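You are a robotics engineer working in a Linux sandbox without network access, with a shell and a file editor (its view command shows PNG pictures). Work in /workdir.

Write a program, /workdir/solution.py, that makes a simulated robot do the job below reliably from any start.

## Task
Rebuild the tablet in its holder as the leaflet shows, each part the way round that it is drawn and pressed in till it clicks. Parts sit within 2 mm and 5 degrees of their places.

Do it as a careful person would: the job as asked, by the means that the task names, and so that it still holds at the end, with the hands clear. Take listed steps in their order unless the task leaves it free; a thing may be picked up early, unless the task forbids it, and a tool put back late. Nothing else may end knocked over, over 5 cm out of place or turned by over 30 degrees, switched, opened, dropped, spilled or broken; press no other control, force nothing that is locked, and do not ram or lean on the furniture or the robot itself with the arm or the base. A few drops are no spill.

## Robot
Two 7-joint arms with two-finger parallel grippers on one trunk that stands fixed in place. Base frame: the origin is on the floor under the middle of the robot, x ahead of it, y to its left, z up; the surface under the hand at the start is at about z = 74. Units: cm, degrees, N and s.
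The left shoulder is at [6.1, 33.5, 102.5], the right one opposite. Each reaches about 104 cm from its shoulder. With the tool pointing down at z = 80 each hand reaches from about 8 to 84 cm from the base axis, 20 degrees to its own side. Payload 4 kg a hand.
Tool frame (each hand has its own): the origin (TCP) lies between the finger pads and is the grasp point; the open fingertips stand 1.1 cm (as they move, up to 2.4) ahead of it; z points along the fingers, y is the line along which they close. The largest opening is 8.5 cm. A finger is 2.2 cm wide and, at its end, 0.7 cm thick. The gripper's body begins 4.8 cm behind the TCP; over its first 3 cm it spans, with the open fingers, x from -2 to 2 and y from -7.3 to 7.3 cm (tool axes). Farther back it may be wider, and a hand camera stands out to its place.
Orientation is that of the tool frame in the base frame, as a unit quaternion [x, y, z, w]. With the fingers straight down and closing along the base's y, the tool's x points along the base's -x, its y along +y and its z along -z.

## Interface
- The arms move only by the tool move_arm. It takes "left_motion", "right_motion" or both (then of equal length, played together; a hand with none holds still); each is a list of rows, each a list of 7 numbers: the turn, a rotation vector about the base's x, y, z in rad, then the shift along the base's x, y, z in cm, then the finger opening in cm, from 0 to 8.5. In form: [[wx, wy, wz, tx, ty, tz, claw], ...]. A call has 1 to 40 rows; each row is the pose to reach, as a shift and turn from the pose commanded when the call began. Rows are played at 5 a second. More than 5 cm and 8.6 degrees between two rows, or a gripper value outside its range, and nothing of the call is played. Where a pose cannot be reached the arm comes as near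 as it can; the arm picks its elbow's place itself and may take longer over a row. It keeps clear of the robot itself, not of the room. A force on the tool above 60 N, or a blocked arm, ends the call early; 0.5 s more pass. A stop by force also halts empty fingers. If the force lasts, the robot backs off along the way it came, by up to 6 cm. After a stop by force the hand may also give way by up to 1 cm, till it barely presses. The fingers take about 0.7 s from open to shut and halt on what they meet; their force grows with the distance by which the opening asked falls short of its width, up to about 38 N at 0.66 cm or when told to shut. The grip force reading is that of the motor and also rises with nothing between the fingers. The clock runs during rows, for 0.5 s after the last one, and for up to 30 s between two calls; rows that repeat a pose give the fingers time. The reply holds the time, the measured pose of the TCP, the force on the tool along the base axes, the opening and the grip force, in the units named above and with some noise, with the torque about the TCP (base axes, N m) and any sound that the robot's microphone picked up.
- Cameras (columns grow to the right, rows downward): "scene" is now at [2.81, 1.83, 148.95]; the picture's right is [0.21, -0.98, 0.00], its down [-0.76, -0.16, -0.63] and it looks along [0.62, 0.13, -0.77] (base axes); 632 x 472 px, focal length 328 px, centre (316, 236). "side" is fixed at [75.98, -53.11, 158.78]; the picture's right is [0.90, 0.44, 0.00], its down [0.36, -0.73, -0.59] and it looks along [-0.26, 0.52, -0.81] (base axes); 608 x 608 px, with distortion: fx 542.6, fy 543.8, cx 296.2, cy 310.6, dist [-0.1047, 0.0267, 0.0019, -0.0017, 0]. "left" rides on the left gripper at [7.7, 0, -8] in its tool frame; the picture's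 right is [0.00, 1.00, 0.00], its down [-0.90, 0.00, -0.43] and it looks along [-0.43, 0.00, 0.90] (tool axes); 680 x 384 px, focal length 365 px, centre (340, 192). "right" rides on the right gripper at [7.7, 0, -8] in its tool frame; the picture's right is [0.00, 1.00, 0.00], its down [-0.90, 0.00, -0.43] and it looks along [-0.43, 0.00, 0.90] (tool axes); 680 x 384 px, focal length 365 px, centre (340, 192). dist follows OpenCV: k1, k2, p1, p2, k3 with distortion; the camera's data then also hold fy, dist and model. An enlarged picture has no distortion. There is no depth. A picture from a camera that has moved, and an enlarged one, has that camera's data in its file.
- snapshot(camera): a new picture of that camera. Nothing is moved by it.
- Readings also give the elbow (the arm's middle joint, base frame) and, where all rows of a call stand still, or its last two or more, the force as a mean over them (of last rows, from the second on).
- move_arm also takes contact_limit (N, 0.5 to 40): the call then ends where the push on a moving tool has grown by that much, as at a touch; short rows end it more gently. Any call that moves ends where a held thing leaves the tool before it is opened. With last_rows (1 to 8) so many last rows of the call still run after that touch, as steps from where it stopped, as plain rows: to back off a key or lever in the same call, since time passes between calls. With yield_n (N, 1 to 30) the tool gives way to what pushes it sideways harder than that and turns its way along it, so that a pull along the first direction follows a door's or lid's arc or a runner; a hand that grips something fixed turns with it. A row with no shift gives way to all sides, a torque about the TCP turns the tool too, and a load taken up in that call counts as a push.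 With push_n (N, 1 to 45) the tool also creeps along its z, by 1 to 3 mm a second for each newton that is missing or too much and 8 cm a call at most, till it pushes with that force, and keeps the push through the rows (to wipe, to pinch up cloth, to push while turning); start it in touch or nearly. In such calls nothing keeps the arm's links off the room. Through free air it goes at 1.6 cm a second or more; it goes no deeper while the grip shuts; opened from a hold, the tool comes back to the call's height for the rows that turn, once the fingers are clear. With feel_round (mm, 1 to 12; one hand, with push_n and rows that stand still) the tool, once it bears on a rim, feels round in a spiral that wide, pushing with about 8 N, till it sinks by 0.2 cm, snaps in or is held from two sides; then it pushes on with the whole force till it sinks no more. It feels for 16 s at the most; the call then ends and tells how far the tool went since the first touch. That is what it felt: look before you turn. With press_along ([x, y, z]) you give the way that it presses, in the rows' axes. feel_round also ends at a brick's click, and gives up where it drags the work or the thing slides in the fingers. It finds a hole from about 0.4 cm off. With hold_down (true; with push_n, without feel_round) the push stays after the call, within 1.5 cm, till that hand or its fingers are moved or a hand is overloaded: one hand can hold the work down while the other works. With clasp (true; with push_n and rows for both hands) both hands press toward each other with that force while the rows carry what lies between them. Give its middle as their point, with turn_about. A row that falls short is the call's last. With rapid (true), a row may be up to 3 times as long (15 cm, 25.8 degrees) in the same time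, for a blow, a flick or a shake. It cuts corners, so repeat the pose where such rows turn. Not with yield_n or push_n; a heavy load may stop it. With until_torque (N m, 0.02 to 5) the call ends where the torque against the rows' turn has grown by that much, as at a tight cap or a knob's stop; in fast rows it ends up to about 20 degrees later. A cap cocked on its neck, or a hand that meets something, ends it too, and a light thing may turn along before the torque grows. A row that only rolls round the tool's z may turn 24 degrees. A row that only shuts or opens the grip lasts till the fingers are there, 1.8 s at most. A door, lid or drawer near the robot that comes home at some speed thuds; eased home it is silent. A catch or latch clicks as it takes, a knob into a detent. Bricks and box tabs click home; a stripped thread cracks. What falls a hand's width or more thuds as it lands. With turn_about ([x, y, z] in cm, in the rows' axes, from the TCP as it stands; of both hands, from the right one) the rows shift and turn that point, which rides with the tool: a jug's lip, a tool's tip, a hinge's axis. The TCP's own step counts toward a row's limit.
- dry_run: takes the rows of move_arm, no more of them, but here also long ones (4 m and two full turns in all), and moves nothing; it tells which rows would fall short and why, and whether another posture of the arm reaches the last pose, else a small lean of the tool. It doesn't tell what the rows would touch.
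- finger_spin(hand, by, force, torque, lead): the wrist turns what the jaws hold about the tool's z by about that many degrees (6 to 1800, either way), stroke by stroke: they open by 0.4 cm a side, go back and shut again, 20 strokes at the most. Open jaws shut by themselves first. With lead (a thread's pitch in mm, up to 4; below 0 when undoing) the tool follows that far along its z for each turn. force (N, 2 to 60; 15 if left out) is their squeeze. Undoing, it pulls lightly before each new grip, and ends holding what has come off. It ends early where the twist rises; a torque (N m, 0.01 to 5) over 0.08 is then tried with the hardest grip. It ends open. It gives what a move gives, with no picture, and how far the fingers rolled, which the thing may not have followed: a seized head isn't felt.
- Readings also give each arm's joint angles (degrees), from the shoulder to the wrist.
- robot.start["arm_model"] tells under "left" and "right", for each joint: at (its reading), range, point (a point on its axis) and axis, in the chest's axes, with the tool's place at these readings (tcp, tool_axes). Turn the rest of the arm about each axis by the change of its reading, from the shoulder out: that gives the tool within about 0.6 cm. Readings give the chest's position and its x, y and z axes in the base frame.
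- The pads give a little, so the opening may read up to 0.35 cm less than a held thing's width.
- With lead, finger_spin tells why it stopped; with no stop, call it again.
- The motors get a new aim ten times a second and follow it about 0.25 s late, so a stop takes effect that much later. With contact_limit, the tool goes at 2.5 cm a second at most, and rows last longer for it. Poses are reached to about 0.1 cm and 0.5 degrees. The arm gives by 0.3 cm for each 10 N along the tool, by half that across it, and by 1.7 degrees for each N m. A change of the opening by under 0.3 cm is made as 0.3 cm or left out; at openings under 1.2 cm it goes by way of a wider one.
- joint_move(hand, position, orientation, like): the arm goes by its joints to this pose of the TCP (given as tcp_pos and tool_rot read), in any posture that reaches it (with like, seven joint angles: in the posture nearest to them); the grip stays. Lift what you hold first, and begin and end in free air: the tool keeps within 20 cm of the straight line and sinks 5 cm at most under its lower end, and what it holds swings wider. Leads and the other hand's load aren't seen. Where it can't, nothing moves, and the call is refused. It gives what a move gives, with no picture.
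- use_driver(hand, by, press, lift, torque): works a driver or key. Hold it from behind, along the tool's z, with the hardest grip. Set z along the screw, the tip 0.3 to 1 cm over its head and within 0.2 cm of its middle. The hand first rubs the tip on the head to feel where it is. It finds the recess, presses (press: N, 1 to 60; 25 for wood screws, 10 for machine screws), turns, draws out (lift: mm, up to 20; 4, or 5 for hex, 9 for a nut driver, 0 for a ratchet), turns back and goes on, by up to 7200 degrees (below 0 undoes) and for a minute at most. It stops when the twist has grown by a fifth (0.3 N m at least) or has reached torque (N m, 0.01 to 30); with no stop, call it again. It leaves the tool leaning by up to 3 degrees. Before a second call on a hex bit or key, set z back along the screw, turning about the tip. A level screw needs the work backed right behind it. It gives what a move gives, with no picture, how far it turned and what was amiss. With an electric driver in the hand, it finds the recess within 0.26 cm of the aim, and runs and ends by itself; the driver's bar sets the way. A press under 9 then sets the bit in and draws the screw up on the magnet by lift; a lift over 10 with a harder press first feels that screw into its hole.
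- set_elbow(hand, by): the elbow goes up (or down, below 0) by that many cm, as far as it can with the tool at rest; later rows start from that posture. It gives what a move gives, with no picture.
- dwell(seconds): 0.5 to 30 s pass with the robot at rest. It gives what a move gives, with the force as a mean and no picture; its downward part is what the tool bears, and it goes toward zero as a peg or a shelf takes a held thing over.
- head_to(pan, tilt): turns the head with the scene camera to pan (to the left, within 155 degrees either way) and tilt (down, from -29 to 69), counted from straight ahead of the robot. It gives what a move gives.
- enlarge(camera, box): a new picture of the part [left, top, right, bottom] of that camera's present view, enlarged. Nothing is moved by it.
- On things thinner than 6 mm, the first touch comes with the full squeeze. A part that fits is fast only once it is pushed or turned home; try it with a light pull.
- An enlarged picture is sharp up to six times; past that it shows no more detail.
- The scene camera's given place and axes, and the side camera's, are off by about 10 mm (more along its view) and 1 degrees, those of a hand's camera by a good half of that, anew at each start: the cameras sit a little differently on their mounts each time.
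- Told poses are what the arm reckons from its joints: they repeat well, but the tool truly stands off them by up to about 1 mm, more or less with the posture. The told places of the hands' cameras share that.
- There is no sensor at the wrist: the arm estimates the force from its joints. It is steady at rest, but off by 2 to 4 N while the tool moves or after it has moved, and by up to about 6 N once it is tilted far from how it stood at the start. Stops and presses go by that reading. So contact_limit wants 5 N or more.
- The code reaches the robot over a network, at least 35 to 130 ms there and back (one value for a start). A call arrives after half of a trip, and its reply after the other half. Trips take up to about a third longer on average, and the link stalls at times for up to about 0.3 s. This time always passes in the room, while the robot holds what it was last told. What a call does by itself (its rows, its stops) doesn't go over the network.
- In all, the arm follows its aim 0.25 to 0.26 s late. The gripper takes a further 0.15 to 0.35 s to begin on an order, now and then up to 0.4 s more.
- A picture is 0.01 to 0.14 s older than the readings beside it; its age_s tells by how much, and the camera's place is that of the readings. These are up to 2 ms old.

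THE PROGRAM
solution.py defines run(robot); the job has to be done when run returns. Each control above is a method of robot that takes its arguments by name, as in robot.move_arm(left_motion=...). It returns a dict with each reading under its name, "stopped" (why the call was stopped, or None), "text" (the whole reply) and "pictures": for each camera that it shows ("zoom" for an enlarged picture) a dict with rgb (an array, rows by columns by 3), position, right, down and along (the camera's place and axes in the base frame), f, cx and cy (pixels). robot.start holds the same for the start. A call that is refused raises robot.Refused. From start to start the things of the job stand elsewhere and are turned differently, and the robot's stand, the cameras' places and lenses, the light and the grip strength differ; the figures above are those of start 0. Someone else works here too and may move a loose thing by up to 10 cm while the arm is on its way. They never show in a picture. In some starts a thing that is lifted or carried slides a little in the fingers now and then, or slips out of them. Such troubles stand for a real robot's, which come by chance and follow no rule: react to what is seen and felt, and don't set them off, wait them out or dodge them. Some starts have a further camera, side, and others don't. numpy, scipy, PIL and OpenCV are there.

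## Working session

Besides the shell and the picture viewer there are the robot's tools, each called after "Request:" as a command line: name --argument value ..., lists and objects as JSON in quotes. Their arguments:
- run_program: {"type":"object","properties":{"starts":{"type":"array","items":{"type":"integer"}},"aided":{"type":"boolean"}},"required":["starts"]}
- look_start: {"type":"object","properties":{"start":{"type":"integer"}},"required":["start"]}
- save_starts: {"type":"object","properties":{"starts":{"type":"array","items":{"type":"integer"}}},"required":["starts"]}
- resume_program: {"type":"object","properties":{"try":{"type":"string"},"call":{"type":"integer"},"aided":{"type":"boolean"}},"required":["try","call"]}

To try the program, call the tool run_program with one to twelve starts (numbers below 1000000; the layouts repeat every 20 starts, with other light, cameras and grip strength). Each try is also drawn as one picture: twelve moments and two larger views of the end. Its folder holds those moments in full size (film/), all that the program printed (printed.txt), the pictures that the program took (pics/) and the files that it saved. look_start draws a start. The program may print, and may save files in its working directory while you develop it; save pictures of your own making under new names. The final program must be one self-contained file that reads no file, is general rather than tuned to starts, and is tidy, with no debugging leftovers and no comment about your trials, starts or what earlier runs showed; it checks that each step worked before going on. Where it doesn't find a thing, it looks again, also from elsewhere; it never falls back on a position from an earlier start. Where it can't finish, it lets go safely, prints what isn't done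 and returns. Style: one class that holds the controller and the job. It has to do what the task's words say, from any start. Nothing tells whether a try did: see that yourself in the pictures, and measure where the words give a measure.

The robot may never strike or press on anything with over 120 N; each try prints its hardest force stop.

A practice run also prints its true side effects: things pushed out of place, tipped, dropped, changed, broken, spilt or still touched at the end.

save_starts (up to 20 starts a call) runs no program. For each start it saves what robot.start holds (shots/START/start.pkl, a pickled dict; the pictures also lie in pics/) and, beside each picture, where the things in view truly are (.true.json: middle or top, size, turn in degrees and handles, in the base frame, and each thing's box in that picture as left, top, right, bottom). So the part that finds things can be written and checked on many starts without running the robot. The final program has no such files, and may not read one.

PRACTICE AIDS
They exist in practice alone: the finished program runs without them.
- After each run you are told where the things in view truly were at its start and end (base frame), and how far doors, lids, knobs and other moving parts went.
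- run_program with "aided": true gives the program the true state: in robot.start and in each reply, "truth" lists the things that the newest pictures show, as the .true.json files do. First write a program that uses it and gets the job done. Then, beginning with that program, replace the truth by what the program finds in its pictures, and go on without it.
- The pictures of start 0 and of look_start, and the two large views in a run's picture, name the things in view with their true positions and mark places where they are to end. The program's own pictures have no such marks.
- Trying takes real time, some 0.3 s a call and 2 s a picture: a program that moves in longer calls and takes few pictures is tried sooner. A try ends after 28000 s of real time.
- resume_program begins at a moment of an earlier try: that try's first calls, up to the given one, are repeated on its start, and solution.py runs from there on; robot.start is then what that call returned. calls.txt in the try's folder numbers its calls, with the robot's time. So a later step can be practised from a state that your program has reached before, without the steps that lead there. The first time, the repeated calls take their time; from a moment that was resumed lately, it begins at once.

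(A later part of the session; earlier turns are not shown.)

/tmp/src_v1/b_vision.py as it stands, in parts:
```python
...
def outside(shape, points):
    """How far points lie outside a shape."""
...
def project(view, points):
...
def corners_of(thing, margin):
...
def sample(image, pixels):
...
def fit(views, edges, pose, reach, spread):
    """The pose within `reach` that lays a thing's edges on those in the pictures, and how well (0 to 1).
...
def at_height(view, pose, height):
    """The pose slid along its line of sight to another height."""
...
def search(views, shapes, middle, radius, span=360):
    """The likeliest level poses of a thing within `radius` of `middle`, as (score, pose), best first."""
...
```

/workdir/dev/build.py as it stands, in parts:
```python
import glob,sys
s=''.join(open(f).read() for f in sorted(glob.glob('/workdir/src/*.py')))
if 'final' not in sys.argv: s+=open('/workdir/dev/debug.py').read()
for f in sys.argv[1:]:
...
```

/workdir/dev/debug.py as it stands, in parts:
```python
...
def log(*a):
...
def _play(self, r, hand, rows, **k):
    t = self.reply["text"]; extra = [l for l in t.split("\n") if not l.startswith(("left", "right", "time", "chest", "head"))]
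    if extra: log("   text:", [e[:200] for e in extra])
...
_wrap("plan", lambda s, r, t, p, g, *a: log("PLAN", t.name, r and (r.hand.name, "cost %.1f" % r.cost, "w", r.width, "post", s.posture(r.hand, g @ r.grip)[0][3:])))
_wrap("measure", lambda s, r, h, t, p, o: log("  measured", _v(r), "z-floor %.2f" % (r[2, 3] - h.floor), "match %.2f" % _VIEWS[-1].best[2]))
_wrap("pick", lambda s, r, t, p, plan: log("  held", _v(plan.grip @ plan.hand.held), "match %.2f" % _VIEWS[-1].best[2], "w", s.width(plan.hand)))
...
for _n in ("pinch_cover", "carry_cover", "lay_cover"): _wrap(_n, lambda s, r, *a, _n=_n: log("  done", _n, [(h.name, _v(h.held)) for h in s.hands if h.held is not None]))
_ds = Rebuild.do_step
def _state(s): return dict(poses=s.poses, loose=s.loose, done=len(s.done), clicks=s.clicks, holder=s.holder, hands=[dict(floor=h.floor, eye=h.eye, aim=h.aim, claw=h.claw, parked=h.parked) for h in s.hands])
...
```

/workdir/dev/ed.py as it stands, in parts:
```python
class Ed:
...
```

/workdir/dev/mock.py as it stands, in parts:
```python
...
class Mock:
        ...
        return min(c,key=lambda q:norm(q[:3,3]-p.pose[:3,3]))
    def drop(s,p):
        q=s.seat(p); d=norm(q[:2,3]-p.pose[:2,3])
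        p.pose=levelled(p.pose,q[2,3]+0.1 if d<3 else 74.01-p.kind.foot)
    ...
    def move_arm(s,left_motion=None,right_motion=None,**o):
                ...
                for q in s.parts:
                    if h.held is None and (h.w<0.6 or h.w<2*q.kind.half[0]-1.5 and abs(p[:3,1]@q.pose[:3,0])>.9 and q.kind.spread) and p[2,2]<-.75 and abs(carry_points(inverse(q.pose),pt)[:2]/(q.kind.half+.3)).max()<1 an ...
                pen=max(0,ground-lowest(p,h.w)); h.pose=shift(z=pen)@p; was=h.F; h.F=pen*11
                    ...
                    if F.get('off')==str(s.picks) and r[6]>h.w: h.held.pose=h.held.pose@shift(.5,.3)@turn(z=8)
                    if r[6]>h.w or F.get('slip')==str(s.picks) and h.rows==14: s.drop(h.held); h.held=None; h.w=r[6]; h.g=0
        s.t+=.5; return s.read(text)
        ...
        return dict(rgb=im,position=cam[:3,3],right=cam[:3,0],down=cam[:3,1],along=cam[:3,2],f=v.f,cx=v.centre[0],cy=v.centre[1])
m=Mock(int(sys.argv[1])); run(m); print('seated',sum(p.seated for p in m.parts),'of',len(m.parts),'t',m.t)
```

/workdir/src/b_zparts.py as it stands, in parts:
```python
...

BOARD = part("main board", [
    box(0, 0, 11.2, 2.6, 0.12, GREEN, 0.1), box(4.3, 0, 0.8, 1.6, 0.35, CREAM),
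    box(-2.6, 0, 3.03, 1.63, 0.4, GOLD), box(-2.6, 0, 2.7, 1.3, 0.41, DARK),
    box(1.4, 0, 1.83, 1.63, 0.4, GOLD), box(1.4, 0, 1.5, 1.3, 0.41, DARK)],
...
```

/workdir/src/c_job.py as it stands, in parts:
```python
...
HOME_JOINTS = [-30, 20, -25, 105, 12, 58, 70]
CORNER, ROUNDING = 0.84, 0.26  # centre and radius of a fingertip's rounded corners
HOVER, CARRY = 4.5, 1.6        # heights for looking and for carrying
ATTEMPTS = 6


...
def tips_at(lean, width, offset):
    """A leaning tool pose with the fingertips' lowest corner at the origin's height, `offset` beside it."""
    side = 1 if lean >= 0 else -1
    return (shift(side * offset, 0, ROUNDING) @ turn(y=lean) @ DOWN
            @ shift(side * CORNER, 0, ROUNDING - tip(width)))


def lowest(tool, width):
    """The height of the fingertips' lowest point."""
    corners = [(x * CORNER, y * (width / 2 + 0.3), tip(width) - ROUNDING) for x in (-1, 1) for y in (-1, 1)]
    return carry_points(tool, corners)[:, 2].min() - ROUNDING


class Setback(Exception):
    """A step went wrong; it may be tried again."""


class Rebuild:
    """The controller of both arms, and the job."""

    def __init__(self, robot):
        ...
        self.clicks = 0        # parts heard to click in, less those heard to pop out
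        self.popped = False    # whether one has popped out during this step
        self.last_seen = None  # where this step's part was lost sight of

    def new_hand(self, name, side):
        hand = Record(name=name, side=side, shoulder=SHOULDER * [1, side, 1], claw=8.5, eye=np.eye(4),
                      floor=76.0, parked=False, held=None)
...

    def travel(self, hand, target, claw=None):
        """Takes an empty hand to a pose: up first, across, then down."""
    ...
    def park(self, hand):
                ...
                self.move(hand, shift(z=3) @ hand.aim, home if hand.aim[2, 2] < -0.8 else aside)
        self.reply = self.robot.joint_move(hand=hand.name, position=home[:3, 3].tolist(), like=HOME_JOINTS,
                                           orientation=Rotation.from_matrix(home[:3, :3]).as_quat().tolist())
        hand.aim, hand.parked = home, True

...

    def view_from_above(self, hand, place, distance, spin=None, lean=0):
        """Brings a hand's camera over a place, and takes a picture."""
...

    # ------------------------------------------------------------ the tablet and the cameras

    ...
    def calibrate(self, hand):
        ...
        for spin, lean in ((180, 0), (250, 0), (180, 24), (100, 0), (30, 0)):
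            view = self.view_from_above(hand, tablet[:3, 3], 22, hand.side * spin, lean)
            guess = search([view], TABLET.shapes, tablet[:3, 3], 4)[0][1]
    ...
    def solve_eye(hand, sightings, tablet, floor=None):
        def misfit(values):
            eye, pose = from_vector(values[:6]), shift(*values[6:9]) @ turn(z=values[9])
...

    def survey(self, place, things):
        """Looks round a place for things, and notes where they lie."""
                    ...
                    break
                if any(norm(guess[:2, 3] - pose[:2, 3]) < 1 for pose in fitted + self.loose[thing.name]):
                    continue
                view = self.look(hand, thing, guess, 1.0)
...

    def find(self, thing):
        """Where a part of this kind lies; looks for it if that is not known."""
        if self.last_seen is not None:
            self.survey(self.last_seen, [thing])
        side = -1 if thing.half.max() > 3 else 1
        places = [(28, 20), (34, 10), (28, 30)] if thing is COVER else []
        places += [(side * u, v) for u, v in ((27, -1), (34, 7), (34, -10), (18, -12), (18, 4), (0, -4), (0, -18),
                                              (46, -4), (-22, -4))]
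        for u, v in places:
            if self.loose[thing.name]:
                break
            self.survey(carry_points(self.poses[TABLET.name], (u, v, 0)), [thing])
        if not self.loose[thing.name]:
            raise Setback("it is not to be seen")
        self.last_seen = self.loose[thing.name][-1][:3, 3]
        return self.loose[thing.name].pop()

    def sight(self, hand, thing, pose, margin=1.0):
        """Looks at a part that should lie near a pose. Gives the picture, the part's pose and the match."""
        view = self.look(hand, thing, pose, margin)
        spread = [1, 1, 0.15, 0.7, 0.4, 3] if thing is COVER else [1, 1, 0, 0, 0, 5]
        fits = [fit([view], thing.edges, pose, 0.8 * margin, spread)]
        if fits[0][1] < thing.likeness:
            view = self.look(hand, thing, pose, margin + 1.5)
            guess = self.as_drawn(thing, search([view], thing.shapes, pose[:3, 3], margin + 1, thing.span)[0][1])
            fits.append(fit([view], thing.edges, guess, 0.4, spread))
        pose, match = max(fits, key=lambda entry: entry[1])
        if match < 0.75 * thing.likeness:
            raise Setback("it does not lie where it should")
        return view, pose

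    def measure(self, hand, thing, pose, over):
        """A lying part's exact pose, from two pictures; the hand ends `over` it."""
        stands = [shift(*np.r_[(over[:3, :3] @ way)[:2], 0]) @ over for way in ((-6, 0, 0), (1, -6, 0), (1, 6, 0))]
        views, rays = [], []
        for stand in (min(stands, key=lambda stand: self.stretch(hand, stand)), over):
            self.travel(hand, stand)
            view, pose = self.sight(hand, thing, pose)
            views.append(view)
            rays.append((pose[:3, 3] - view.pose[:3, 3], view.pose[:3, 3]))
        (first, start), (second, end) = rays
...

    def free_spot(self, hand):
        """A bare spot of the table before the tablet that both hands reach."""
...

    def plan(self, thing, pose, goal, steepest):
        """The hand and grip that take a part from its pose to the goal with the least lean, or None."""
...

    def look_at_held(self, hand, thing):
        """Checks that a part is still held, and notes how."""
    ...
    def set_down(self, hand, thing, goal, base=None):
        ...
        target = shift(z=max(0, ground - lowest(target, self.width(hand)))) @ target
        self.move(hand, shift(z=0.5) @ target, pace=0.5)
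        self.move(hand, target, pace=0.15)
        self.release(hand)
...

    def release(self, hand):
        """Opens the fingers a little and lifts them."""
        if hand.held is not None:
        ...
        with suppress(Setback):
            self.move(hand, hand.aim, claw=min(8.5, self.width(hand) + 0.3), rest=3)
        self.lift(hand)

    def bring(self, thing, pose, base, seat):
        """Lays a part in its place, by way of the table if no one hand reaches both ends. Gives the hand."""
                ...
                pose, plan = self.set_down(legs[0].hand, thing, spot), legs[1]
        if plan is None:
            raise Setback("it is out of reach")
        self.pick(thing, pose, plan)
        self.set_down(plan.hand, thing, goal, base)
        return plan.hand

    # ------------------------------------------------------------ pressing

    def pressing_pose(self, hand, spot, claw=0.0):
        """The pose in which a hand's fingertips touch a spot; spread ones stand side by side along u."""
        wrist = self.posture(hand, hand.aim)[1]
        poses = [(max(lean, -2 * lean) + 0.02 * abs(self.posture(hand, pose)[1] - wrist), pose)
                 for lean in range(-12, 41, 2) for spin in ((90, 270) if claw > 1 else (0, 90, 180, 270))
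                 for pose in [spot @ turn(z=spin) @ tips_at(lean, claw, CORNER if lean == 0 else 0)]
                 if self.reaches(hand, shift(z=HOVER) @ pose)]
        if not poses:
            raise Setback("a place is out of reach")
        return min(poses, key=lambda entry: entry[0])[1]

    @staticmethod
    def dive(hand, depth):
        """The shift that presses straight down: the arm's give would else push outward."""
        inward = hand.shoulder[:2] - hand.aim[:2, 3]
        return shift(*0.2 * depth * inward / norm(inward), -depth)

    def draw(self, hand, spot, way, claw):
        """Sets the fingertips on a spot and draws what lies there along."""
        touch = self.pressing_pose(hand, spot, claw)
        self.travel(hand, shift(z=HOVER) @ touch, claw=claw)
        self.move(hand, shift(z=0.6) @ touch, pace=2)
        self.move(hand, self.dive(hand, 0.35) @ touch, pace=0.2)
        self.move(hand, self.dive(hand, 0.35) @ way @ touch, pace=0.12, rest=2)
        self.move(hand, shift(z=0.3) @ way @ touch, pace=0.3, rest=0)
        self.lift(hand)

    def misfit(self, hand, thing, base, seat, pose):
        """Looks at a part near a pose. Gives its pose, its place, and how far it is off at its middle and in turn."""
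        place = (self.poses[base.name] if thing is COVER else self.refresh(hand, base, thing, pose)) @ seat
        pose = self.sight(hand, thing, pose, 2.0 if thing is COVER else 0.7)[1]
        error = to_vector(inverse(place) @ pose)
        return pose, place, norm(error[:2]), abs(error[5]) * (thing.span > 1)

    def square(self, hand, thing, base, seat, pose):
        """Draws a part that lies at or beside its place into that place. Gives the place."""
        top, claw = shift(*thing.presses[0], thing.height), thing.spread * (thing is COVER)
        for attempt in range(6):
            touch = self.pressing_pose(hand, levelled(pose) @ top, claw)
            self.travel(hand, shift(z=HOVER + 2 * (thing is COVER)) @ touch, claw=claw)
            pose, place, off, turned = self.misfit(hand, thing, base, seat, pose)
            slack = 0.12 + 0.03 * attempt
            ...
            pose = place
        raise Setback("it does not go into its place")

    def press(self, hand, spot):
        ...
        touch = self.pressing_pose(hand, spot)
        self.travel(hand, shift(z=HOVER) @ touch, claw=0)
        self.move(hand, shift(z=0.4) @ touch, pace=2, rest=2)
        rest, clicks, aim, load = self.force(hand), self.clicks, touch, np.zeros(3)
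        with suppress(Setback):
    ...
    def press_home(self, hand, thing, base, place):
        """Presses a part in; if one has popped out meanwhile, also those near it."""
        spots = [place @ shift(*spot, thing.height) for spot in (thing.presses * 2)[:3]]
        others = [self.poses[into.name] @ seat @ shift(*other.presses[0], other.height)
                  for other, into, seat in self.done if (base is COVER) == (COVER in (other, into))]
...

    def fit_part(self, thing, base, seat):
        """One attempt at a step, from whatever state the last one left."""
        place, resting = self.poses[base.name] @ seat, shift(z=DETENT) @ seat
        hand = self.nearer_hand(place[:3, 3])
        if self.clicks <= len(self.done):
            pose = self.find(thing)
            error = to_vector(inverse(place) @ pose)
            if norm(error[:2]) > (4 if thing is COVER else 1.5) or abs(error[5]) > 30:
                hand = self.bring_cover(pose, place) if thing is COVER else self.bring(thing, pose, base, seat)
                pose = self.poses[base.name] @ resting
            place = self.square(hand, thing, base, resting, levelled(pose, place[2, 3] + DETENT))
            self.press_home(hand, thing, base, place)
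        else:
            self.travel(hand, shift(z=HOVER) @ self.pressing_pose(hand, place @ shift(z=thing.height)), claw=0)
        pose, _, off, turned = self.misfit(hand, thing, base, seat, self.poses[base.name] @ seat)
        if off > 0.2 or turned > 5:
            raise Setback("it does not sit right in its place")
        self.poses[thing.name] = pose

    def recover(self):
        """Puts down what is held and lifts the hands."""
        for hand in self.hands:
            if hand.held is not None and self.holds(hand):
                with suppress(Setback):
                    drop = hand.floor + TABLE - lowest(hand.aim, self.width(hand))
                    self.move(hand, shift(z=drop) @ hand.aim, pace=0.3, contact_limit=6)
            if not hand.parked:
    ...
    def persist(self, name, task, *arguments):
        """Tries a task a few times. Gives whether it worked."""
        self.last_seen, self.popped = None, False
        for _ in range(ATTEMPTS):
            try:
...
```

```bash
cd /workdir; rm -rf /tmp/src_v2; cp -r src /tmp/src_v2; cat > /tmp/e1.py <<'EOF'
import sys; sys.path.insert(0,'/workdir/dev')
from ed import Ed
e=Ed('/workdir/src/b_vision.py')
e.s+='''

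def changes(before, after, height):
    """Where two pictures from about one place differ, as (area, place) on a level at that height."""
    rows, columns = after.clear.shape
    pixels = np.dstack(np.meshgrid(np.arange(2 * columns), np.arange(2 * rows))) / 2 + 0.25
    rays = np.dstack([(pixels - after.centre) / after.f, np.ones(pixels.shape[:2])]) @ after.pose[:3, :3].T
    places = after.pose[:3, 3] + rays * (height - after.pose[2, 3]) / np.minimum(rays[..., 2:], -0.2)
    old, new = (np.log(sample(cv2.GaussianBlur(view.rgb, (0, 0), 0.7), project(view, places)) + 25)
                for view in (before, after))
    clear = sample(before.clear, project(before, places)) * sample(after.clear, pixels) > 0.99
    for channel in range(3):
        exposure = np.polyfit(old[clear, channel][::7], new[clear, channel][::7], 2)
        old[..., channel] = np.polyval(exposure, old[..., channel])
    slack = np.ones((3, 3))
    excess = np.max([cv2.erode(one, slack) - cv2.dilate(other, slack) for one, other in ((old, new), (new, old))], (0, 3))
    changed = cv2.morphologyEx(np.uint8(clear & (excess > 0.08)), cv2.MORPH_OPEN, slack)
    count, labels = cv2.connectedComponents(cv2.dilate(changed, np.ones((13, 13))))
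    cell = (after.pose[2, 3] - height) / after.f / 2
    blobs = [places[(labels == label) & (changed > 0)] for label in range(1, count)]
    return [(len(blob) * cell ** 2, (blob.min(0) + blob.max(0)) / 2) for blob in blobs]
'''
e.save()

e=Ed('/workdir/src/b_zparts.py')
e.rep('''

BOARD = part(''','''

def lies_of(thing):
    """The ways in which a part can lie, each as a kind of its own: face up, face down, and on an edge."""
    body, (width, depth), height = thing.shapes[0], 2 * thing.half, thing.height
    back = box(0, 0, width, depth, height, body.colour, body.corner, height - body.top)
    edges = [box(0, 0, length, body.top, tall, body.colour, 0, 0) for length, tall in {(width, depth), (depth, width)}
             if body.top > 0.15 * tall and length < 8]
    return [thing, part(thing.name, [back], min(thing.span, 180), "vu" if depth < width else "uv"),
            *[part(thing.name, [edge], 180, "u") for edge in edges]]


BOARD = part(''')
e.save()

e=Ed('/workdir/src/c_job.py')
e.rep('''CORNER, ROUNDING = 0.84, 0.26  # centre and radius of a fingertip's rounded corners
HOVER, CARRY = 4.5, 1.6        # heights for looking and for carrying
ATTEMPTS = 6
''','''CORNER = 1.08                          # from a fingertip's middle to its corners
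HOVER, CARRY = 4.5, 1.6                # heights for looking and for carrying
CAMERA_OVER, CAMERA_UNDER = 62, -52    # the steepest leans that keep a hand off the table
ATTEMPTS = 14
''')
e.between('''    side = 1 if lean >= 0''','''class Setback''','''    side = 1 if lean >= 0 else -1
    return shift(side * offset) @ turn(y=lean) @ DOWN @ shift(side * CORNER, 0, -tip(width))


def lowest(tool, width):
    """The height of the fingertips' lowest point."""
    corners = [(x * CORNER, y * (width / 2 + 0.3), tip(width)) for x in (-1, 1) for y in (-1, 1)]
    return carry_points(tool, corners)[:, 2].min()


def grip_on(thing, axis, flip, lean, low, roll=0):
    """The tool's pose, in a part's frame, for gripping it across an axis, and the part's width there."""
    width, slope = 2 * thing.half["uv".index(axis)], np.tan(np.radians(max(abs(lean), 1)))
    pose = turn(z=flip + 90 * (axis == "u")) @ shift(z=low - width / 2 * np.sin(np.radians(abs(roll)))) @ turn(x=roll)
    return pose @ tips_at(lean, width, min(CORNER, 0.15 * (1 / slope - slope))), width


''')
e.rep('''        self.last_seen = None  # where this step's part was lost sight of
''','''        self.last_seen = None  # where this step's part was lost sight of
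        self.before = None     # a picture of the table from before this step's part was touched
        self.salvages = 0      # how often this step's part has had to be fetched from where it went astray
''')
e.rep('''    def travel(self, hand, target, claw=None):''','''    def feel(self, hand, target, limit=7):
        """Moves gently to a pose or till the hand meets something. Gives whether it got there."""
        with suppress(Setback):
            self.move(hand, target, pace=0.35, contact_limit=limit)
            return True
        return False

    def travel(self, hand, target, claw=None):''')

e.between('''    def find(self, thing):''','''    def sight(''','''    def find(self, thing):
        """Where a part of this kind lies face up; looks for it if that is not known."""
        if self.last_seen is not None:
            self.survey(self.last_seen, [thing])
        side = -1 if thing.half.max() > 3 else 1
        places = [(28, 20), (34, 10), (28, 30)] if thing is COVER else []
        places += [(side * u, v) for u, v in ((27, -1), (34, 7), (34, -10), (18, -12), (18, 4), (0, -4), (0, -18),
                                              (46, -4), (-22, -4))]
        for u, v in places:
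            if self.loose[thing.name]:
                break
            self.survey(carry_points(self.poses[TABLET.name], (u, v, 0)), [thing])
        if not self.loose[thing.name]:
            raise Setback("it is not to be seen")
        self.last_seen = self.loose[thing.name][-1][:3, 3]
        return self.loose[thing.name].pop()

    def overview(self, start, end):
        """Takes a picture of the way from one place to another, to tell later what has changed there."""
        hand = self.nearer_hand(start)
        middle = np.r_[(start + end)[:2] / 2 - (3, 0), hand.floor]
        self.before = Record(hand=hand, middle=middle, start=start, view=self.view_from_above(hand, middle, 42))

    def trace(self, thing):
        """Finds a part that has gone astray by what has changed on the table. Gives how it lies, and its pose."""
        hand = self.before.hand
        view = self.view_from_above(hand, self.before.middle, 42)
        size = 4 * np.prod(thing.half)
        spots = [place for area, place in changes(self.before.view, view, hand.floor - 0.5) if area > 0.1 * size ** 0.7]
        spots.sort(key=lambda place: norm(place - self.last_seen) + 20 * (norm(place - self.before.start) < 1))
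        for place in spots[:4]:
            found = self.recognise(thing, self.grounded(view, place))
            if found is not None:
                self.last_seen = found[1][:3, 3]
                return found
        for place in spots[:1]:
            others = [self.before.start] + [pose[:3, 3] for poses in self.loose.values() for pose in poses]
            if norm(place - self.last_seen) < 10 and norm(np.subtract(others, place), axis=1).min() > 1.5:
                self.drag(self.grounded(view, place))
                raise Setback("it lies so that it cannot be made out")
        return thing, self.find(thing)

    def in_tablet(self, place):
        return outside(TABLET.shapes[0], carry_points(inverse(self.poses[TABLET.name]), place)[:2]) < 0

    def grounded(self, view, place):
        """A place in a picture, slid along its line of sight to where a part would lie."""
        height = (0.2 if self.in_tablet(place) else TABLE + 0.15) + self.holder[2, 3]
        return at_height(view, shift(*place), height)[:3, 3]

    def recognise(self, thing, place):
        """Looks at a place for a part that may lie any way up. Gives how it lies and its pose, or None."""
        hand, radius = self.nearer_hand(place), 0.9 + 0.4 * norm(thing.half)
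        self.travel(hand, self.above(hand, place, 26, tilt=0.1), claw=8.5)
        view, found = self.look(hand, thing, shift(*place), radius + 0.5 * norm(thing.half)), []
        for lie in lies_of(thing)[:1 if thing is COVER else None]:
            score, guess = search([view], lie.shapes, place, radius, lie.span)[0]
            fits = [fit([view], lie.edges, at_height(view, guess, place[2] + rise), 0.4, [1, 1, 0.3, 6, 6, 4])
                    for rise in (0, 0.8, 1.6)]
            pose, match = max(fits, key=lambda entry: entry[1])
            found.append((score + match + 0.25 * (lie is thing), lie, self.as_drawn(lie, levelled(pose))))
        quality, lie, pose = max(found, key=lambda entry: entry[0])
        return (lie, pose) if quality > 1.15 else None

''')
e.between('''    def view_from_above(''','''    # ------------------------------------------------------------ the tablet and the cameras''','''    def above(self, hand, place, distance, spin=180, lean=0, tilt=0.25):
        """A tool pose with the camera over a place; `tilt` is how far down the picture that place is."""
        camera = hand.mount @ hand.eye
        pose = (shift(*place) @ turn(z=hand.side * spin) @ DOWN @ turn(y=np.degrees(0.25 - tilt))
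                @ shift(*-camera[:3, 3] + distance * np.array([0.25, 0, -0.97])))
        return self.leaned(hand, pose, place, lean)

    def view_from_above(self, hand, place, distance, spin=180, lean=0):
        """Brings a hand's camera over a place, and takes a picture."""
        self.travel(hand, self.above(hand, place, distance, spin, lean), claw=8.5)
        return self.look(hand)

''')
e.rep('''tablet[:3, 3], 22, hand.side * spin, lean)''','''tablet[:3, 3], 22, spin, lean)''')
e.rep('''    def above(self, hand, place, distance, spin=180, lean=0, tilt=0.25):
        """A tool pose with the camera over a place; `tilt` is how far down the picture that place is."""
        camera = hand.mount @ hand.eye
        pose = (shift(*place) @ turn(z=hand.side * spin) @ DOWN @ turn(y=np.degrees(0.25 - tilt))
''','''    def above(self, hand, place, distance, spin=180, lean=0):
        """A tool pose with the camera over a place."""
        camera = hand.mount @ hand.eye
        pose = (shift(*place) @ turn(z=hand.side * spin) @ DOWN
''')
e.rep("self.above(hand, place, 26, tilt=0.1)","self.above(hand, place, 26, lean=12)")

e.between('''    def measure(self''','''    def free_spot(''','''    def measure(self, hand, thing, pose, over, level=True):
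        """A lying part's exact pose, from two pictures; the hand ends `over` it."""
        ways = [np.r_[(over[:3, :3] @ way)[:2], 0] for way in ((-6, 0, 0), (1, -6, 0), (1, 6, 0))]
        stands = [shift(*way) @ over for way in ways if norm(way) > 4]
        views, rays = [], []
        for stand in (min(stands, key=lambda stand: abs(self.stretch(hand, stand) - 50)), over):
            self.travel(hand, stand)
            view, pose = self.sight(hand, thing, pose)
            views.append(view)
            rays.append((pose[:3, 3] - view.pose[:3, 3], view.pose[:3, 3]))
        (first, start), (second, end) = rays
        far = np.linalg.lstsq(np.c_[second, -first], start - end, rcond=None)[0][0]
        pose[:3, 3] = end + far * second
        fits = [fit(views, thing.edges, pose, 0.15, [0.3, 0.3, 0.3, 0, 0, 2])]
        if not level:
            fits += [fit(views, thing.edges, pose @ turn(*tilt), 0.6, [0.5, 0.5, 0.5, 10, 10, 4])
                     for tilt in ((0, 0), (14, 0), (-14, 0), (0, 14), (0, -14))]
        pose, match = max(fits, key=lambda entry: entry[1] + 0.04 * (entry is fits[0]))
        if match < 0.6 or tilt_of(pose) > 40 or not TABLE - 0.3 < pose[2, 3] + thing.foot - hand.floor < 2:
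            raise Setback("it does not lie flat where it was seen")
        for height in hand.floor + np.array([PEDESTAL, MAT, TABLE]):
            if abs(pose[2, 3] - height) < 0.15 and tilt_of(pose) < 3:
                pose = at_height(views[-1], pose, (pose[2, 3] + height) / 2)
        return pose

''')

e.between('''    def plan(self''','''    def look_at_held(''','''    def plan(self, thing, pose, goal, steepest, axes=None):
        """The hand and grip that take a part from its pose to the goal with the least lean, or None."""
        plans = []
        low = thing.low if abs(pose[2, 3] - self.holder[2, 3] - PEDESTAL) < 0.4 else min(-0.06, thing.low + 0.2)
        for hand, axis, flip, lean, roll in itertools.product(
                self.hands, axes or thing.across, (0, 180), range(-steepest, steepest + 1, 2), (0, -3, 3, -6, 6)):
            grip, width = grip_on(thing, axis, flip, lean, low - 0.003 * abs(lean), roll)
            ends = [shift(z=HOVER) @ end @ grip for end in (pose, goal)]
            stretch = max(self.stretch(hand, end) for end in ends)
            if stretch <= FULL_REACH and all(self.reaches(hand, end, FULL_REACH) for end in ends):
                wrists = [self.posture(hand, end)[1] for end in ends]
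                cost = (max(lean, -2 * lean) + 8 * abs(roll) + 2 * hand.parked + 8 * max(0, stretch - EASY_REACH)
                        + 0.02 * abs(wrists[0] - wrists[1]) + 0.01 * abs(wrists[0] - 180)
                        + 0.03 * max(0, 30 - min(wrists), max(wrists) - 270))
                plans.append(Record(cost=cost, hand=hand, grip=grip, width=width))
        return min(plans, key=lambda plan: plan.cost, default=None)

    def pick(self, thing, pose, plan):
        """Grips a lying part and lifts it."""
        if plan is None:
            raise Setback("it is out of reach")
        hand, over = plan.hand, shift(z=HOVER) @ pose @ plan.grip
        self.travel(hand, over, claw=min(8.5, plan.width + 0.8))
        pose = self.measure(hand, thing, pose, over, tilt_of(pose) < 1)
        grasp, rise = pose @ plan.grip, shift(z=max(1.2, hand.floor + CARRY - pose[2, 3]))
        self.move(hand, rise @ grasp, rest=0)
        self.feel(hand, grasp, 9)
        if self.tool(hand)[2, 3] - grasp[2, 3] > thing.height - 0.12:
            raise Setback("there is no room for the fingers")
        self.move(hand, hand.aim, claw=plan.width - 0.3, rest=3)
        view = self.look(hand, thing, pose)
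        pose, match = fit([view], thing.edges, pose, 0.3, [0.2, 0.2, 0, 0, 0, 3])
        if match < 0.5 or not self.holds(hand) or abs(self.width(hand) - plan.width) > 0.25:
            raise Setback("the grip missed it")
        hand.held = inverse(view.tool) @ pose
        self.move(hand, rise @ grasp, pace=0.7, rest=0)

''')
e.rep('''        self.move(hand, shift(z=0.5) @ target, pace=0.5)
''','''        self.move(hand, shift(z=0.5) @ target, pace=0.5, contact_limit=10)
''')
e.rep('''    def release(self, hand):
        """Opens the fingers a little and lifts them."""''','''    def release(self, hand, opening=0.3):
        """Opens the fingers a little and lifts them."""''')
e.rep("self.width(hand) + 0.3), rest=3)","self.width(hand) + opening), rest=3)")
e.rep('''        if plan is None:
            raise Setback("it is out of reach")
        self.pick(thing, pose, plan)
        self.set_down(plan.hand, thing, goal, base)
        return plan.hand
''','''        self.pick(thing, pose, plan)
        self.set_down(plan.hand, thing, goal, base)
        return plan.hand

    # ------------------------------------------------------------ parts that have gone astray

    def drag(self, place):
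        """Draws what lies at a place a little towards open ground."""
        tablet = self.poses[TABLET.name]
        u, v, _ = carry_points(inverse(tablet), place)
        ways = [(3.1 * np.sign(u) - u, -1.5 - v)] if self.in_tablet(place) else [(0, -1), (-u, -14 - v), (u, -0.1)]
        way = tablet[:2, :2] @ ways[self.salvages // 3 % len(ways)]
        self.salvages += 1
        self.draw(self.nearer_hand(place), levelled(tablet @ shift(u, v), place[2]), shift(*2.5 * way / norm(way)), 0)

    def tip_out(self, hand, spot, lean):
        """Leans a hand far over and lets the part that it holds down on a spot."""
        pose = spot @ turn(z=90 - 25 * hand.side + 180 * (lean > 0)) @ tips_at(lean, self.width(hand), 0)
        self.move(hand, *[shift(z=hand.floor + 5 - end[2, 3]) @ end for end in (hand.aim, pose)], pace=3.0)
        return pose

    def salvage(self, thing, lie, pose):
        """Fetches a part from wherever it lies to a free spot, and gives its pose there if that is face up."""
        hand = self.nearer_hand(pose[:3, 3])
        axes = [axis for axis in dict.fromkeys(lie.across + "uv") if lie.half["uv".index(axis)] < 4]
        if self.salvages % 3 >= len(axes):
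            self.salvages += 2 - self.salvages % 3
            self.drag(carry_points(pose, (0, 0, lie.height)))
            raise Setback("it had to be drawn clear")
        axis = axes[self.salvages % 3]
        self.salvages += 1
        spot = self.free_spot(hand)
        pose = self.measure(hand, lie, pose, self.above(hand, pose[:3, 3], 17, lean=6), level=False)
        far = max(self.hands, key=lambda each: norm(spot[:3, 3] - each.shoulder))
        on_edge = lie.height > thing.height
        if lie is not thing and not on_edge:
            spot = spot @ turn(z=90 * (axes[0] == "v") - 25 * far.side)
        plan = self.plan(lie, pose, spot, 16 if on_edge else 30, axis)
        self.pick(lie, pose, plan)
        if on_edge:
            self.tip_out(plan.hand, lie, spot, CAMERA_OVER)
        else:
            pose = self.set_down(plan.hand, lie, spot)
            if lie is thing:
                return pose
            grips = [grip_on(lie, axes[0], flip, CAMERA_OVER, -0.08) for flip in (0, 180)]
            grip, width = max(grips, key=lambda entry: (pose @ entry[0])[0, 2])
            end = max(0, lie.half["vu".index(axes[0])] - 0.9) * grip[:2, 2] / norm(grip[:2, 2])
            self.pick(lie, pose, Record(hand=far, grip=shift(*-end) @ grip, width=width))
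            self.tip_out(far, lie, spot, CAMERA_UNDER)
        self.salvages = 0
        raise Setback("it had to be turned over")
''')
e.between('''    def tip_out(self''','''    def salvage(''','''    def tip_out(self, hand, thing, spot, lean):
        """Leans a hand far over, and lets the part that it holds topple on to a spot."""
        pose = shift(*spot[:3, 3]) @ turn(z=180 * (lean > 0) - 25 * hand.side) @ tips_at(lean, self.width(hand), 0)
        foot = carry_points(pose @ hand.held, corners_of(thing, 0))[:, 2].min()
        pose = shift(z=0.1 + max(0, spot[2, 3] - foot)) @ pose
        height = max(hand.floor + 5, pose[2, 3] + 3)
        self.move(hand, *[shift(z=height - end[2, 3]) @ end for end in (hand.aim, pose)], pace=3.0)
        self.feel(hand, pose)
        self.release(hand, 1.2)

''')
e.between('''    def draw(self''','''    def misfit(''','''    def draw(self, hand, spot, way, claw):
        """Sets the fingertips on what lies at a spot and draws that along."""
        touch = self.pressing_pose(hand, spot, claw)
        self.travel(hand, shift(z=HOVER) @ touch, claw=claw)
        self.move(hand, shift(z=max(0.8, hand.floor + CARRY - spot[2, 3])) @ touch, pace=2)
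        if not self.feel(hand, self.dive(hand, 0.35) @ touch, 8):
            self.move(hand, self.dive(hand, 0.25) @ hand.aim)
        with suppress(Setback):
            self.move(hand, way @ hand.aim, pace=0.12 + 0.05 * norm(to_vector(inverse(touch) @ way @ touch)[:3]),
                      rest=2, contact_limit=14)
        self.lift(hand)

    def hover(self, hand, thing, pose, claw=0.0):
        """Takes a hand over a part, and so far back that its fingers do not hide the part."""
        over = shift(z=HOVER + 2 * (thing is COVER)) @ self.pressing_pose(hand, levelled(pose) @ shift(z=thing.height), claw)
        corners = carry_points(inverse(over) @ pose, corners_of(thing, 0.3))
        hidden = np.max(1.2 - 0.61 * (corners[:, 2] - 2.5) - corners[:, 0]) * (claw == 0)
        self.travel(hand, self.leaned(hand, over @ shift(-np.clip(hidden, 0, 3)), pose[:3, 3]), claw=claw)

''')
e.rep('''        for attempt in range(6):
            touch = self.pressing_pose(hand, levelled(pose) @ top, claw)
            self.travel(hand, shift(z=HOVER + 2 * (thing is COVER)) @ touch, claw=claw)
''','''        for attempt in range(5):
            self.hover(hand, thing, pose, claw)
''')
e.rep('''        self.travel(hand, shift(z=HOVER) @ touch, claw=0)
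        self.move(hand, shift(z=0.4) @ touch, pace=2, rest=2)
''','''        self.travel(hand, shift(z=HOVER) @ touch, claw=0)
        self.move(hand, shift(z=0.4) @ touch, pace=2, rest=2)
''')
e.rep('''        spots = [place @ shift(*spot, thing.height) for spot in (thing.presses * 2)[:3]]
''','''        spots = [place @ shift(u + aside, v + aside, thing.height)
                 for (u, v), aside in zip(thing.presses * 3, (0, 0.15, -0.15))]
''')
e.between('''    def fit_part(self''','''    def recover(self''','''    def fit_part(self, thing, base, seat):
        """One attempt at a step, from whatever state the last one left."""
        place, resting = self.poses[base.name] @ seat, shift(z=DETENT) @ seat
        hand = self.nearer_hand(place[:3, 3])
        if self.clicks <= len(self.done):
            if self.before is None:
                pose, stray = self.find(thing), False
                self.overview(pose[:3, 3], place[:3, 3])
            else:
                lie, pose = self.trace(thing)
                error = to_vector(inverse(place) @ pose)
                stray = lie is not thing or norm(error[:2]) > 0.6 * thing.half.min() or abs(error[5]) * (thing.span > 1) > 20
                if stray and thing is not COVER:
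                    pose = self.salvage(thing, lie, pose)
            if norm((pose - place)[:2, 3]) > 4:
                hand = self.bring_cover(pose, place) if thing is COVER else self.bring(thing, pose, base, seat)
                pose = self.poses[base.name] @ resting
            place = self.square(hand, thing, base, resting, levelled(pose, place[2, 3] + DETENT))
            self.press_home(hand, thing, base, place)
        self.hover(hand, thing, place, thing.spread * (thing is COVER))
        pose, _, off, turned = self.misfit(hand, thing, base, seat, self.poses[base.name] @ seat)
        if off > 0.2 or turned > 5:
            raise Setback("it does not sit right in its place")
        self.poses[thing.name] = pose

''')
e.rep("pose, stray = self.find(thing), False","pose = self.find(thing)")
e.rep("        self.last_seen, self.popped = None, False\n","        self.last_seen, self.before, self.popped, self.salvages = None, None, False, 0\n")
e.save()
EOF
python3 /tmp/e1.py; grep -n "ROUNDING" src/*.py; python3 dev/build.py
```

```text
(no output)
```

```bash
cd /workdir; cat > /tmp/e2.py <<'EOF'
import sys,re; sys.path.insert(0,'/workdir/dev')
from ed import Ed
e=Ed('/workdir/src/c_job.py')
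e.between('''        self.popped = False    #''','''    def new_hand''','''        self.work = self.new_work()

    @staticmethod
    def new_work():
        """What is known about the step in hand."""
        return Record(last_seen=None,  # where its part was lost sight of
                      before=None,     # the table as it looked before that part was touched
                      fetches=0,       # how often the part has had to be fetched anew
                      stuck=False,     # whether drawing it into its place has failed
                      popped=False)    # whether any part has popped out

''')
e.rep("        self.last_seen, self.before, self.popped, self.salvages = None, None, False, 0\n","        self.work = self.new_work()\n")
e.s=e.s.replace('self.last_seen','self.work.last_seen').replace('self.before','self.work.before').replace('self.popped','self.work.popped').replace('self.salvages','self.work.fetches')
e.rep('''        self.reply = self.robot.joint_move(hand=hand.name, position=home[:3, 3].tolist(), like=HOME_JOINTS,
                                           orientation=Rotation.from_matrix(home[:3, :3]).as_quat().tolist())
''','''        self.reply = self.listen(self.robot.joint_move(
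            hand=hand.name, position=home[:3, 3].tolist(), like=HOME_JOINTS,
            orientation=Rotation.from_matrix(home[:3, :3]).as_quat().tolist()))
''')
e.rep('''                if any(norm(guess[:2, 3] - pose[:2, 3]) < 1 for pose in fitted + self.loose[thing.name]):
''','''                if self.occupied(guess[:3, 3]) or any(norm(guess[:2, 3] - pose[:2, 3]) < 1 for pose in fitted):
''')
e.rep('''    def survey(self, place, things):''','''    def occupied(self, place):
        """Whether a loose part is known to lie at a place."""
        return any(outside(thing.shapes[0], carry_points(inverse(pose), place)[:2]) < 0.3
                   for thing, _, _ in STEPS for pose in self.loose[thing.name])

    def survey(self, place, things):''')
e.between('''    def trace(self''','''    def in_tablet''','''    def trace(self, thing):
        """Finds a part that has gone astray by what has changed on the table. Gives how it lies, and its pose."""
        work, before = self.work, self.work.before
        view = self.view_from_above(before.hand, before.middle, 42)
        spots = [self.grounded(view, place) for area, place in changes(before.view, view, before.middle[2] - 0.5)
                 if area > 0.25 * np.prod(thing.half) ** 0.7]
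        vacated = [norm((place - before.start)[:2]) < 1 for place in spots]
        order = np.argsort([norm(place - work.last_seen) + 20 * old for place, old in zip(spots, vacated)])
        for index in order[:4]:
            found = self.recognise(thing, spots[index])
            if found is not None and not self.occupied(found[1][:3, 3]):
                work.last_seen = found[1][:3, 3]
                return found
        for index in order[:1]:
            if norm(spots[index] - work.last_seen) < 12 and not vacated[index] and not self.occupied(spots[index]):
                self.drag(spots[index])
                raise Setback("it lies so that it cannot be made out")
        return thing, self.find(thing)

''')
e.between('''    def bring(self''','''    # ------------------------------------------------------------ parts that have gone''','''    def bring(self, thing, pose, base, seat, axes):
        """Lays a part in its place, by way of the table if no one grip suits both ends. Gives the hand."""
        goal = shift(z=DETENT) @ seat
        place = self.poses[base.name] @ goal
        plan = self.plan(thing, pose, place, 16, axes) if axes in thing.across else None
        if plan is None or plan.cost > 20 and thing is not BOARD:
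            spot = self.free_spot(self.nearer_hand(pose[:3, 3]))
            legs = [self.plan(thing, pose, spot, 30, axes), self.plan(thing, spot, place, 30, thing.across)]
            if None not in legs and (plan is None or legs[0].cost + legs[1].cost + 10 < plan.cost):
                self.pick(thing, pose, legs[0])
                pose, plan = self.set_down(legs[0].hand, thing, spot), legs[1]
        self.pick(thing, pose, plan)
        self.set_down(plan.hand, thing, goal, base)
        return plan.hand

''')
e.rep("steepest, axes=None):","steepest, axes):"); e.rep("axes or thing.across,","axes,")
e.between('''    def salvage(self''','''    # ------------------------------------------------------------ pressing''','''    def turn_over(self, thing, lie, pose, axis):
        """Topples a part that stands on an edge or lies face down, on a free spot."""
        spot = self.free_spot(self.nearer_hand(pose[:3, 3]))
        if lie.height > thing.height:
            plan = self.plan(lie, pose, spot, 16, axis)
            self.pick(lie, pose, plan)
            return self.tip_out(plan.hand, lie, spot, CAMERA_OVER)
        hand, across = max(self.hands, key=lambda each: norm(spot[:3, 3] - each.shoulder)), lie.across[0]
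        spot = shift(*spot[:3, 3]) @ turn(z=-90 * (across == "u") - 25 * hand.side)
        plan = self.plan(lie, pose, spot, 30, axis)
        self.pick(lie, pose, plan)
        pose = self.set_down(plan.hand, lie, spot)
        grip, width = grip_on(lie, across, 180, CAMERA_OVER, -0.08)
        to_end = max(0, lie.half["vu".index(across)] - 0.9) * grip[:2, 2] / norm(grip[:2, 2])
        self.pick(lie, pose, Record(hand=hand, grip=shift(*-to_end) @ grip, width=width))
        return self.tip_out(hand, lie, spot, CAMERA_UNDER)

    def fetch(self, thing, lie, pose, base, seat):
        """Lays a part that has gone astray in its place; tries another way each time. Gives the hand."""
        axes = [axis for axis in dict.fromkeys(lie.across + "uv") if lie.half["uv".index(axis)] < 4]
        axis = [axes[0], axes[-1], None][self.work.fetches % 3]
        if axis is None:
            self.drag(carry_points(pose, (0, 0, lie.height)))
            raise Setback("it had to be drawn clear")
        self.work.fetches, self.work.stuck = self.work.fetches + 1, False
        hand = self.nearer_hand(pose[:3, 3])
        pose = self.measure(hand, lie, pose, self.above(hand, pose[:3, 3], 17, lean=6), level=False)
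        if lie is thing:
            return self.bring(thing, pose, base, seat, axis)
        self.turn_over(thing, lie, pose, axis)
        self.work.fetches = 0
        raise Setback("it had to be turned over")

''')
e.rep('''        raise Setback("it does not go into its place")''','''        self.work.stuck = True
        raise Setback("it does not go into its place")''')
e.between('''    def fit_part(self''','''    def recover(self''','''    def lay_in(self, thing, base, seat):
        """Gets a part to its place from wherever it is. Gives the hand at work and roughly the part's pose."""
        place, fresh = self.poses[base.name] @ seat, self.work.before is None
        if fresh:
            lie, pose = thing, self.find(thing)
            self.overview(pose[:3, 3], place[:3, 3])
        else:
            lie, pose = self.trace(thing)
        error = to_vector(inverse(place) @ pose)
        near = norm(error[:2]) < 0.6 * thing.half.min() and abs(error[5]) * (thing.span > 1) < 20
        if lie is thing and near and (thing is COVER or not self.work.stuck):
            return self.nearer_hand(place[:3, 3]), pose
        if thing is COVER:
            hand = self.bring_cover(pose, place)
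        else:
            hand = self.bring(thing, pose, base, seat, thing.across) if fresh else self.fetch(thing, lie, pose, base, seat)
        return hand, self.poses[base.name] @ seat

    def fit_part(self, thing, base, seat):
        """One attempt at a step, from whatever state the last one left."""
        place = self.poses[base.name] @ seat
        hand = self.nearer_hand(place[:3, 3])
        if self.clicks <= len(self.done):
            hand, pose = self.lay_in(thing, base, seat)
            place = self.square(hand, thing, base, shift(z=DETENT) @ seat, levelled(pose, place[2, 3] + DETENT))
            self.press_home(hand, thing, base, place)
        self.hover(hand, thing, place)
        pose, _, off, turned = self.misfit(hand, thing, base, seat, self.poses[base.name] @ seat)
        if off > 0.2 or turned > 5:
            self.clicks -= off > 0.5
            raise Setback("it does not sit right in its place")
        self.poses[thing.name] = pose

''')
e.rep('''    def hover(self, hand, thing, pose, claw=0.0):
        """Takes a hand over a part, and so far back that its fingers do not hide the part."""
''','''    def hover(self, hand, thing, pose):
        """Takes a hand over a part, and so far back that its fingers do not hide the part."""
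        claw = thing.spread * (thing is COVER)
''')
e.rep('''        top, claw = shift(*thing.presses[0], thing.height), thing.spread * (thing is COVER)
        for attempt in range(5):
            self.hover(hand, thing, pose, claw)''','''        top = shift(*thing.presses[0], thing.height)
        for attempt in range(5):
            self.hover(hand, thing, pose)''')
e.save()

e=Ed('/workdir/dev/debug.py')
e.rep('''if not l.startswith(("left", "right", "time", "chest", "head"))]''','''if not l.startswith(("left", "right", "time", "chest", "head", "stops so far", "stopped in"))]''')
e.rep('''lambda s, r, h, t, p, o: log("  measured"''','''lambda s, r, h, t, p, o, level=1: log("  measured"''')
e.rep('''_ds = Rebuild.do_step''','''def _truth(name): return [(t["centre"], t["yaw"], t["tilt"]) for t in _TRUTH if name.split()[-1] in t["name"] and name.split()[0] in t["name"]]
def _kind(t, lie): return "UP" if lie is t else "EDGE" if lie.height > t.height else "DOWN"
_ch = changes
def changes(*a):
    r = _ch(*a); log("  changes", [(round(x, 1), p[:2].round(1).tolist()) for x, p in sorted(r, key=lambda e: -e[0])[:6]]); return r
_wrap("recognise", lambda s, r, t, p: log("  RECOGNISE", p, r and (_kind(t, r[0]), _v(r[1])), "truth", _truth(t.name)))
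_wrap("drag", lambda s, r, p: log("  DRAG", p))
_wrap("tip_out", lambda s, r, h, t, p, lean: log("  TIPPED", lean))
_ds = Rebuild.do_step''')
e.save()

e=Ed('/workdir/dev/mock.py')
e.rep('''    def drop(s,p):
''','''    def drop(s,p,flip=False):
        if tilt_of(p.pose)>100 or flip:
            p.up=getattr(p,'up',None) or p.kind; p.kind=lies_of(p.up)[int(F.get('lie',1))] if p.kind is p.up else p.up
        elif tilt_of(p.pose)>45 and hasattr(p,'up'): p.kind=p.up
        if p.kind is not getattr(p,'up',p.kind) or tilt_of(p.pose)>45: p.pose=levelled(p.pose,74.01); return
''')
e.rep("s.drop(h.held); h.held=None","s.drop(h.held,'lie' in F and r[6]<h.w); h.held=None")
e.rep("h.rows==14","h.rows==int(F.get('row',14))")
e.rep("if h.held is None and (h.w<0.6","if h.held is None and q.kind is getattr(q,'up',q.kind) and (h.w<0.6")
e.rep("m=Mock(int(sys.argv[1]));","m=Mock(int(sys.argv[1])); 'last' in F and STEPS.__setitem__(slice(int(F['last']),-3),[]);")
e.save()
EOF
python3 /tmp/e2.py; python3 dev/build.py; (python3 dev/mock.py 0 slip=3 row=10 lie=1 | tail -8) & (python3 dev/mock.py 15 slip=5 row=8 lie=2 | tail -8); wait; grep -hE "CRASH|changes|RECOG|TIPPED|DRAG|hook" -A0 /tmp/mock0/log.txt /tmp/mock15/log.txt | cut -c1-200
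```

```text
small shield: it slipped out of the fingers
small shield: it does not lie where it should
small shield: it does not lie where it should
small shield: it had to be drawn clear
small shield: it does not lie where it should
CRASH error("OpenCV(4.12.0) /io/opencv/modules/imgproc/src/morph.simd.hpp:756: error: (-213:The function/feature is not implemented) Unsupported data type (=23) in function 'getMorphologyRowFilter'\n")
seated 2 of 17 t 291.899999999994
small camera: it slipped out of the fingers
small camera: it had to be turned over
The tablet is rebuilt.
seated 17 of 17 t 733.3000000000212
 143.9   changes [(np.float64(6.3), [59.7, -22.4]), (np.float64(5.3), [60.7, -16.4]), (np.float64(0.4), [59.4, -11.2])]
--
 145.8   RECOGNISE [ 59.11 -11.32  74.16] ('UP', array([ 59.5 , -11.51,  75.83,  -0.  ,  -0.  , -90.66])) truth []
--
 146.9   RECOGNISE [ 60.5  -16.72  74.16] ('DOWN', array([ 60.58, -16.74,  74.75,  -0.  ,  -0.  , -91.83])) truth []
--
 188.3   changes [(np.float64(6.3), [59.7, -22.4]), (np.float64(4.1), [44.7, 15.5]), (np.float64(0.4), [59.4, -11.2])]
--
 191.6   RECOGNISE [44.01 16.15 74.16] ('DOWN', array([44.05, 16.08, 74.5 ,  0.  ,  0.  , 25.37])) truth []
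--
 229.1   changes [(np.float64(6.3), [59.7, -22.4]), (np.float64(4.4), [48.6, 7.6]), (np.float64(0.4), [59.4, -11.2])]
--
 232.4   RECOGNISE [47.97  8.08 74.16] ('DOWN', array([48.02,  8.05, 74.49,  0.  ,  0.  , 24.01])) truth []
--
 241.5   DRAG [48.02  8.05 74.89]
--
 250.7   changes [(np.float64(6.3), [59.7, -22.4]), (np.float64(4.4), [48.6, 7.6]), (np.float64(0.4), [59.4, -11.2])]
--
 254.0   RECOGNISE [47.97  8.08 74.16] ('DOWN', array([48.02,  8.05, 74.49,  0.  ,  0.  , 24.01])) truth []
--
 291.9 !! CRASH Traceback (most recent call last):
--
    spots = [self.grounded(view, place) for area, place in changes(before.view, view, before.middle[2] - 0.5)
--
  File "solution.py", line 1341, in changes
    r = _ch(*a); log("  changes", [(round(x, 1), p[:2].round(1).tolist()) for x, p in sorted(r, key=lambda e: -e[0])[:6]]); return r
  File "solution.py", line 312, in changes
--
 219.6   changes [(np.float64(1.1), [53.9, -33.7]), (np.float64(0.1), [53.8, -28.1])]
--
 221.5   RECOGNISE [ 53.32 -28.29  74.16] None truth []
--
 222.6   RECOGNISE [ 53.38 -34.11  74.16] ('EDGE', array([ 54.1 , -33.61,  74.28,  -0.  ,  -0.  , -90.75])) truth []
--
 249.2   TIPPED 62
--
 254.3   changes [(np.float64(1.6), [54.0, -33.7]), (np.float64(1.5), [53.9, 0.6]), (np.float64(0.1), [53.8, -28.1])]
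--
 257.6   RECOGNISE [53.4   1.3  74.16] ('UP', array([ 53.59,   1.46,  75.51,   0.  ,   0.  , -63.41])) truth []solution.py:309: RankWarning: Polyfit may be poorly conditioned
  exposure = np.polyfit(old[clear, channel][::7], new[clear, channel][::7], 2)
solution.py:309: RankWarning: Polyfit may be poorly conditioned
  exposure = np.polyfit(old[clear, channel][::7], new[clear, channel][::7], 2)
solution.py:309: RankWarning: Polyfit may be poorly conditioned
  exposure = np.polyfit(old[clear, channel][::7], new[clear, channel][::7], 2)
solution.py:309: RankWarning: Polyfit may be poorly conditioned
  exposure = np.polyfit(old[clear, channel][::7], new[clear, channel][::7], 2)
solution.py:309: RankWarning: Polyfit may be poorly conditioned
  exposure = np.polyfit(old[clear, channel][::7], new[clear, channel][::7], 2)
solution.py:309: RankWarning: Polyfit may be poorly conditioned
  exposure = np.polyfit(old[clear, channel][::7], new[clear, channel][::7], 2)
solution.py:309: RankWarning: Polyfit may be poorly conditioned
  exposure = np.polyfit(old[clear, channel][::7], new[clear, channel][::7], 2)
solution.py:309: RankWarning: Polyfit may be poorly conditioned
  exposure = np.polyfit(old[clear, channel][::7], new[clear, channel][::7], 2)
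solution.py:309: RankWarning: Polyfit may be poorly conditioned
  exposure = np.polyfit(old[clear, channel][::7], new[clear, channel][::7], 2)
solution.py:309: RankWarning: Polyfit may be poorly conditioned
  exposure = np.polyfit(old[clear, channel][::7], new[clear, channel][::7], 2)
solution.py:309: RankWarning: Polyfit may be poorly conditioned
  exposure = np.polyfit(old[clear, channel][::7], new[clear, channel][::7], 2)
solution.py:309: RankWarning: Polyfit may be poorly conditioned
  exposure = np.polyfit(old[clear, channel][::7], new[clear, channel][::7], 2)
solution.py:309: RankWarning: Polyfit may be poorly conditioned
  exposure = np.polyfit(old[clear, channel][::7], new[clear, channel][::7], 2)
solution.py:309: RankWarning: Polyfit may be poorly conditioned
  exposure = np.polyfit(old[clear, channel][::7], new[clear, channel][::7], 2)
solution.py:309: RankWarning: Polyfit may be poorly conditioned
  exposure = np.polyfit(old[clear, channel][::7], new[clear, channel][::7], 2)
numpy/lib/_polynomial_impl.py:653: RuntimeWarning: overflow encountered in cast
  rcond = len(x) * finfo(x.dtype).eps
solution.py:309: RankWarning: Polyfit may be poorly conditioned
  exposure = np.polyfit(old[clear, channel][::7], new[clear, channel][::7], 2)
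solution.py:309: RankWarning: Polyfit may be poorly conditioned
  exposure = np.polyfit(old[clear, channel][::7], new[clear, channel][::7], 2)
solution.py:309: RankWarning: Polyfit may be poorly conditioned
  exposure = np.polyfit(old[clear, channel][::7], new[clear, channel][::7], 2)
```

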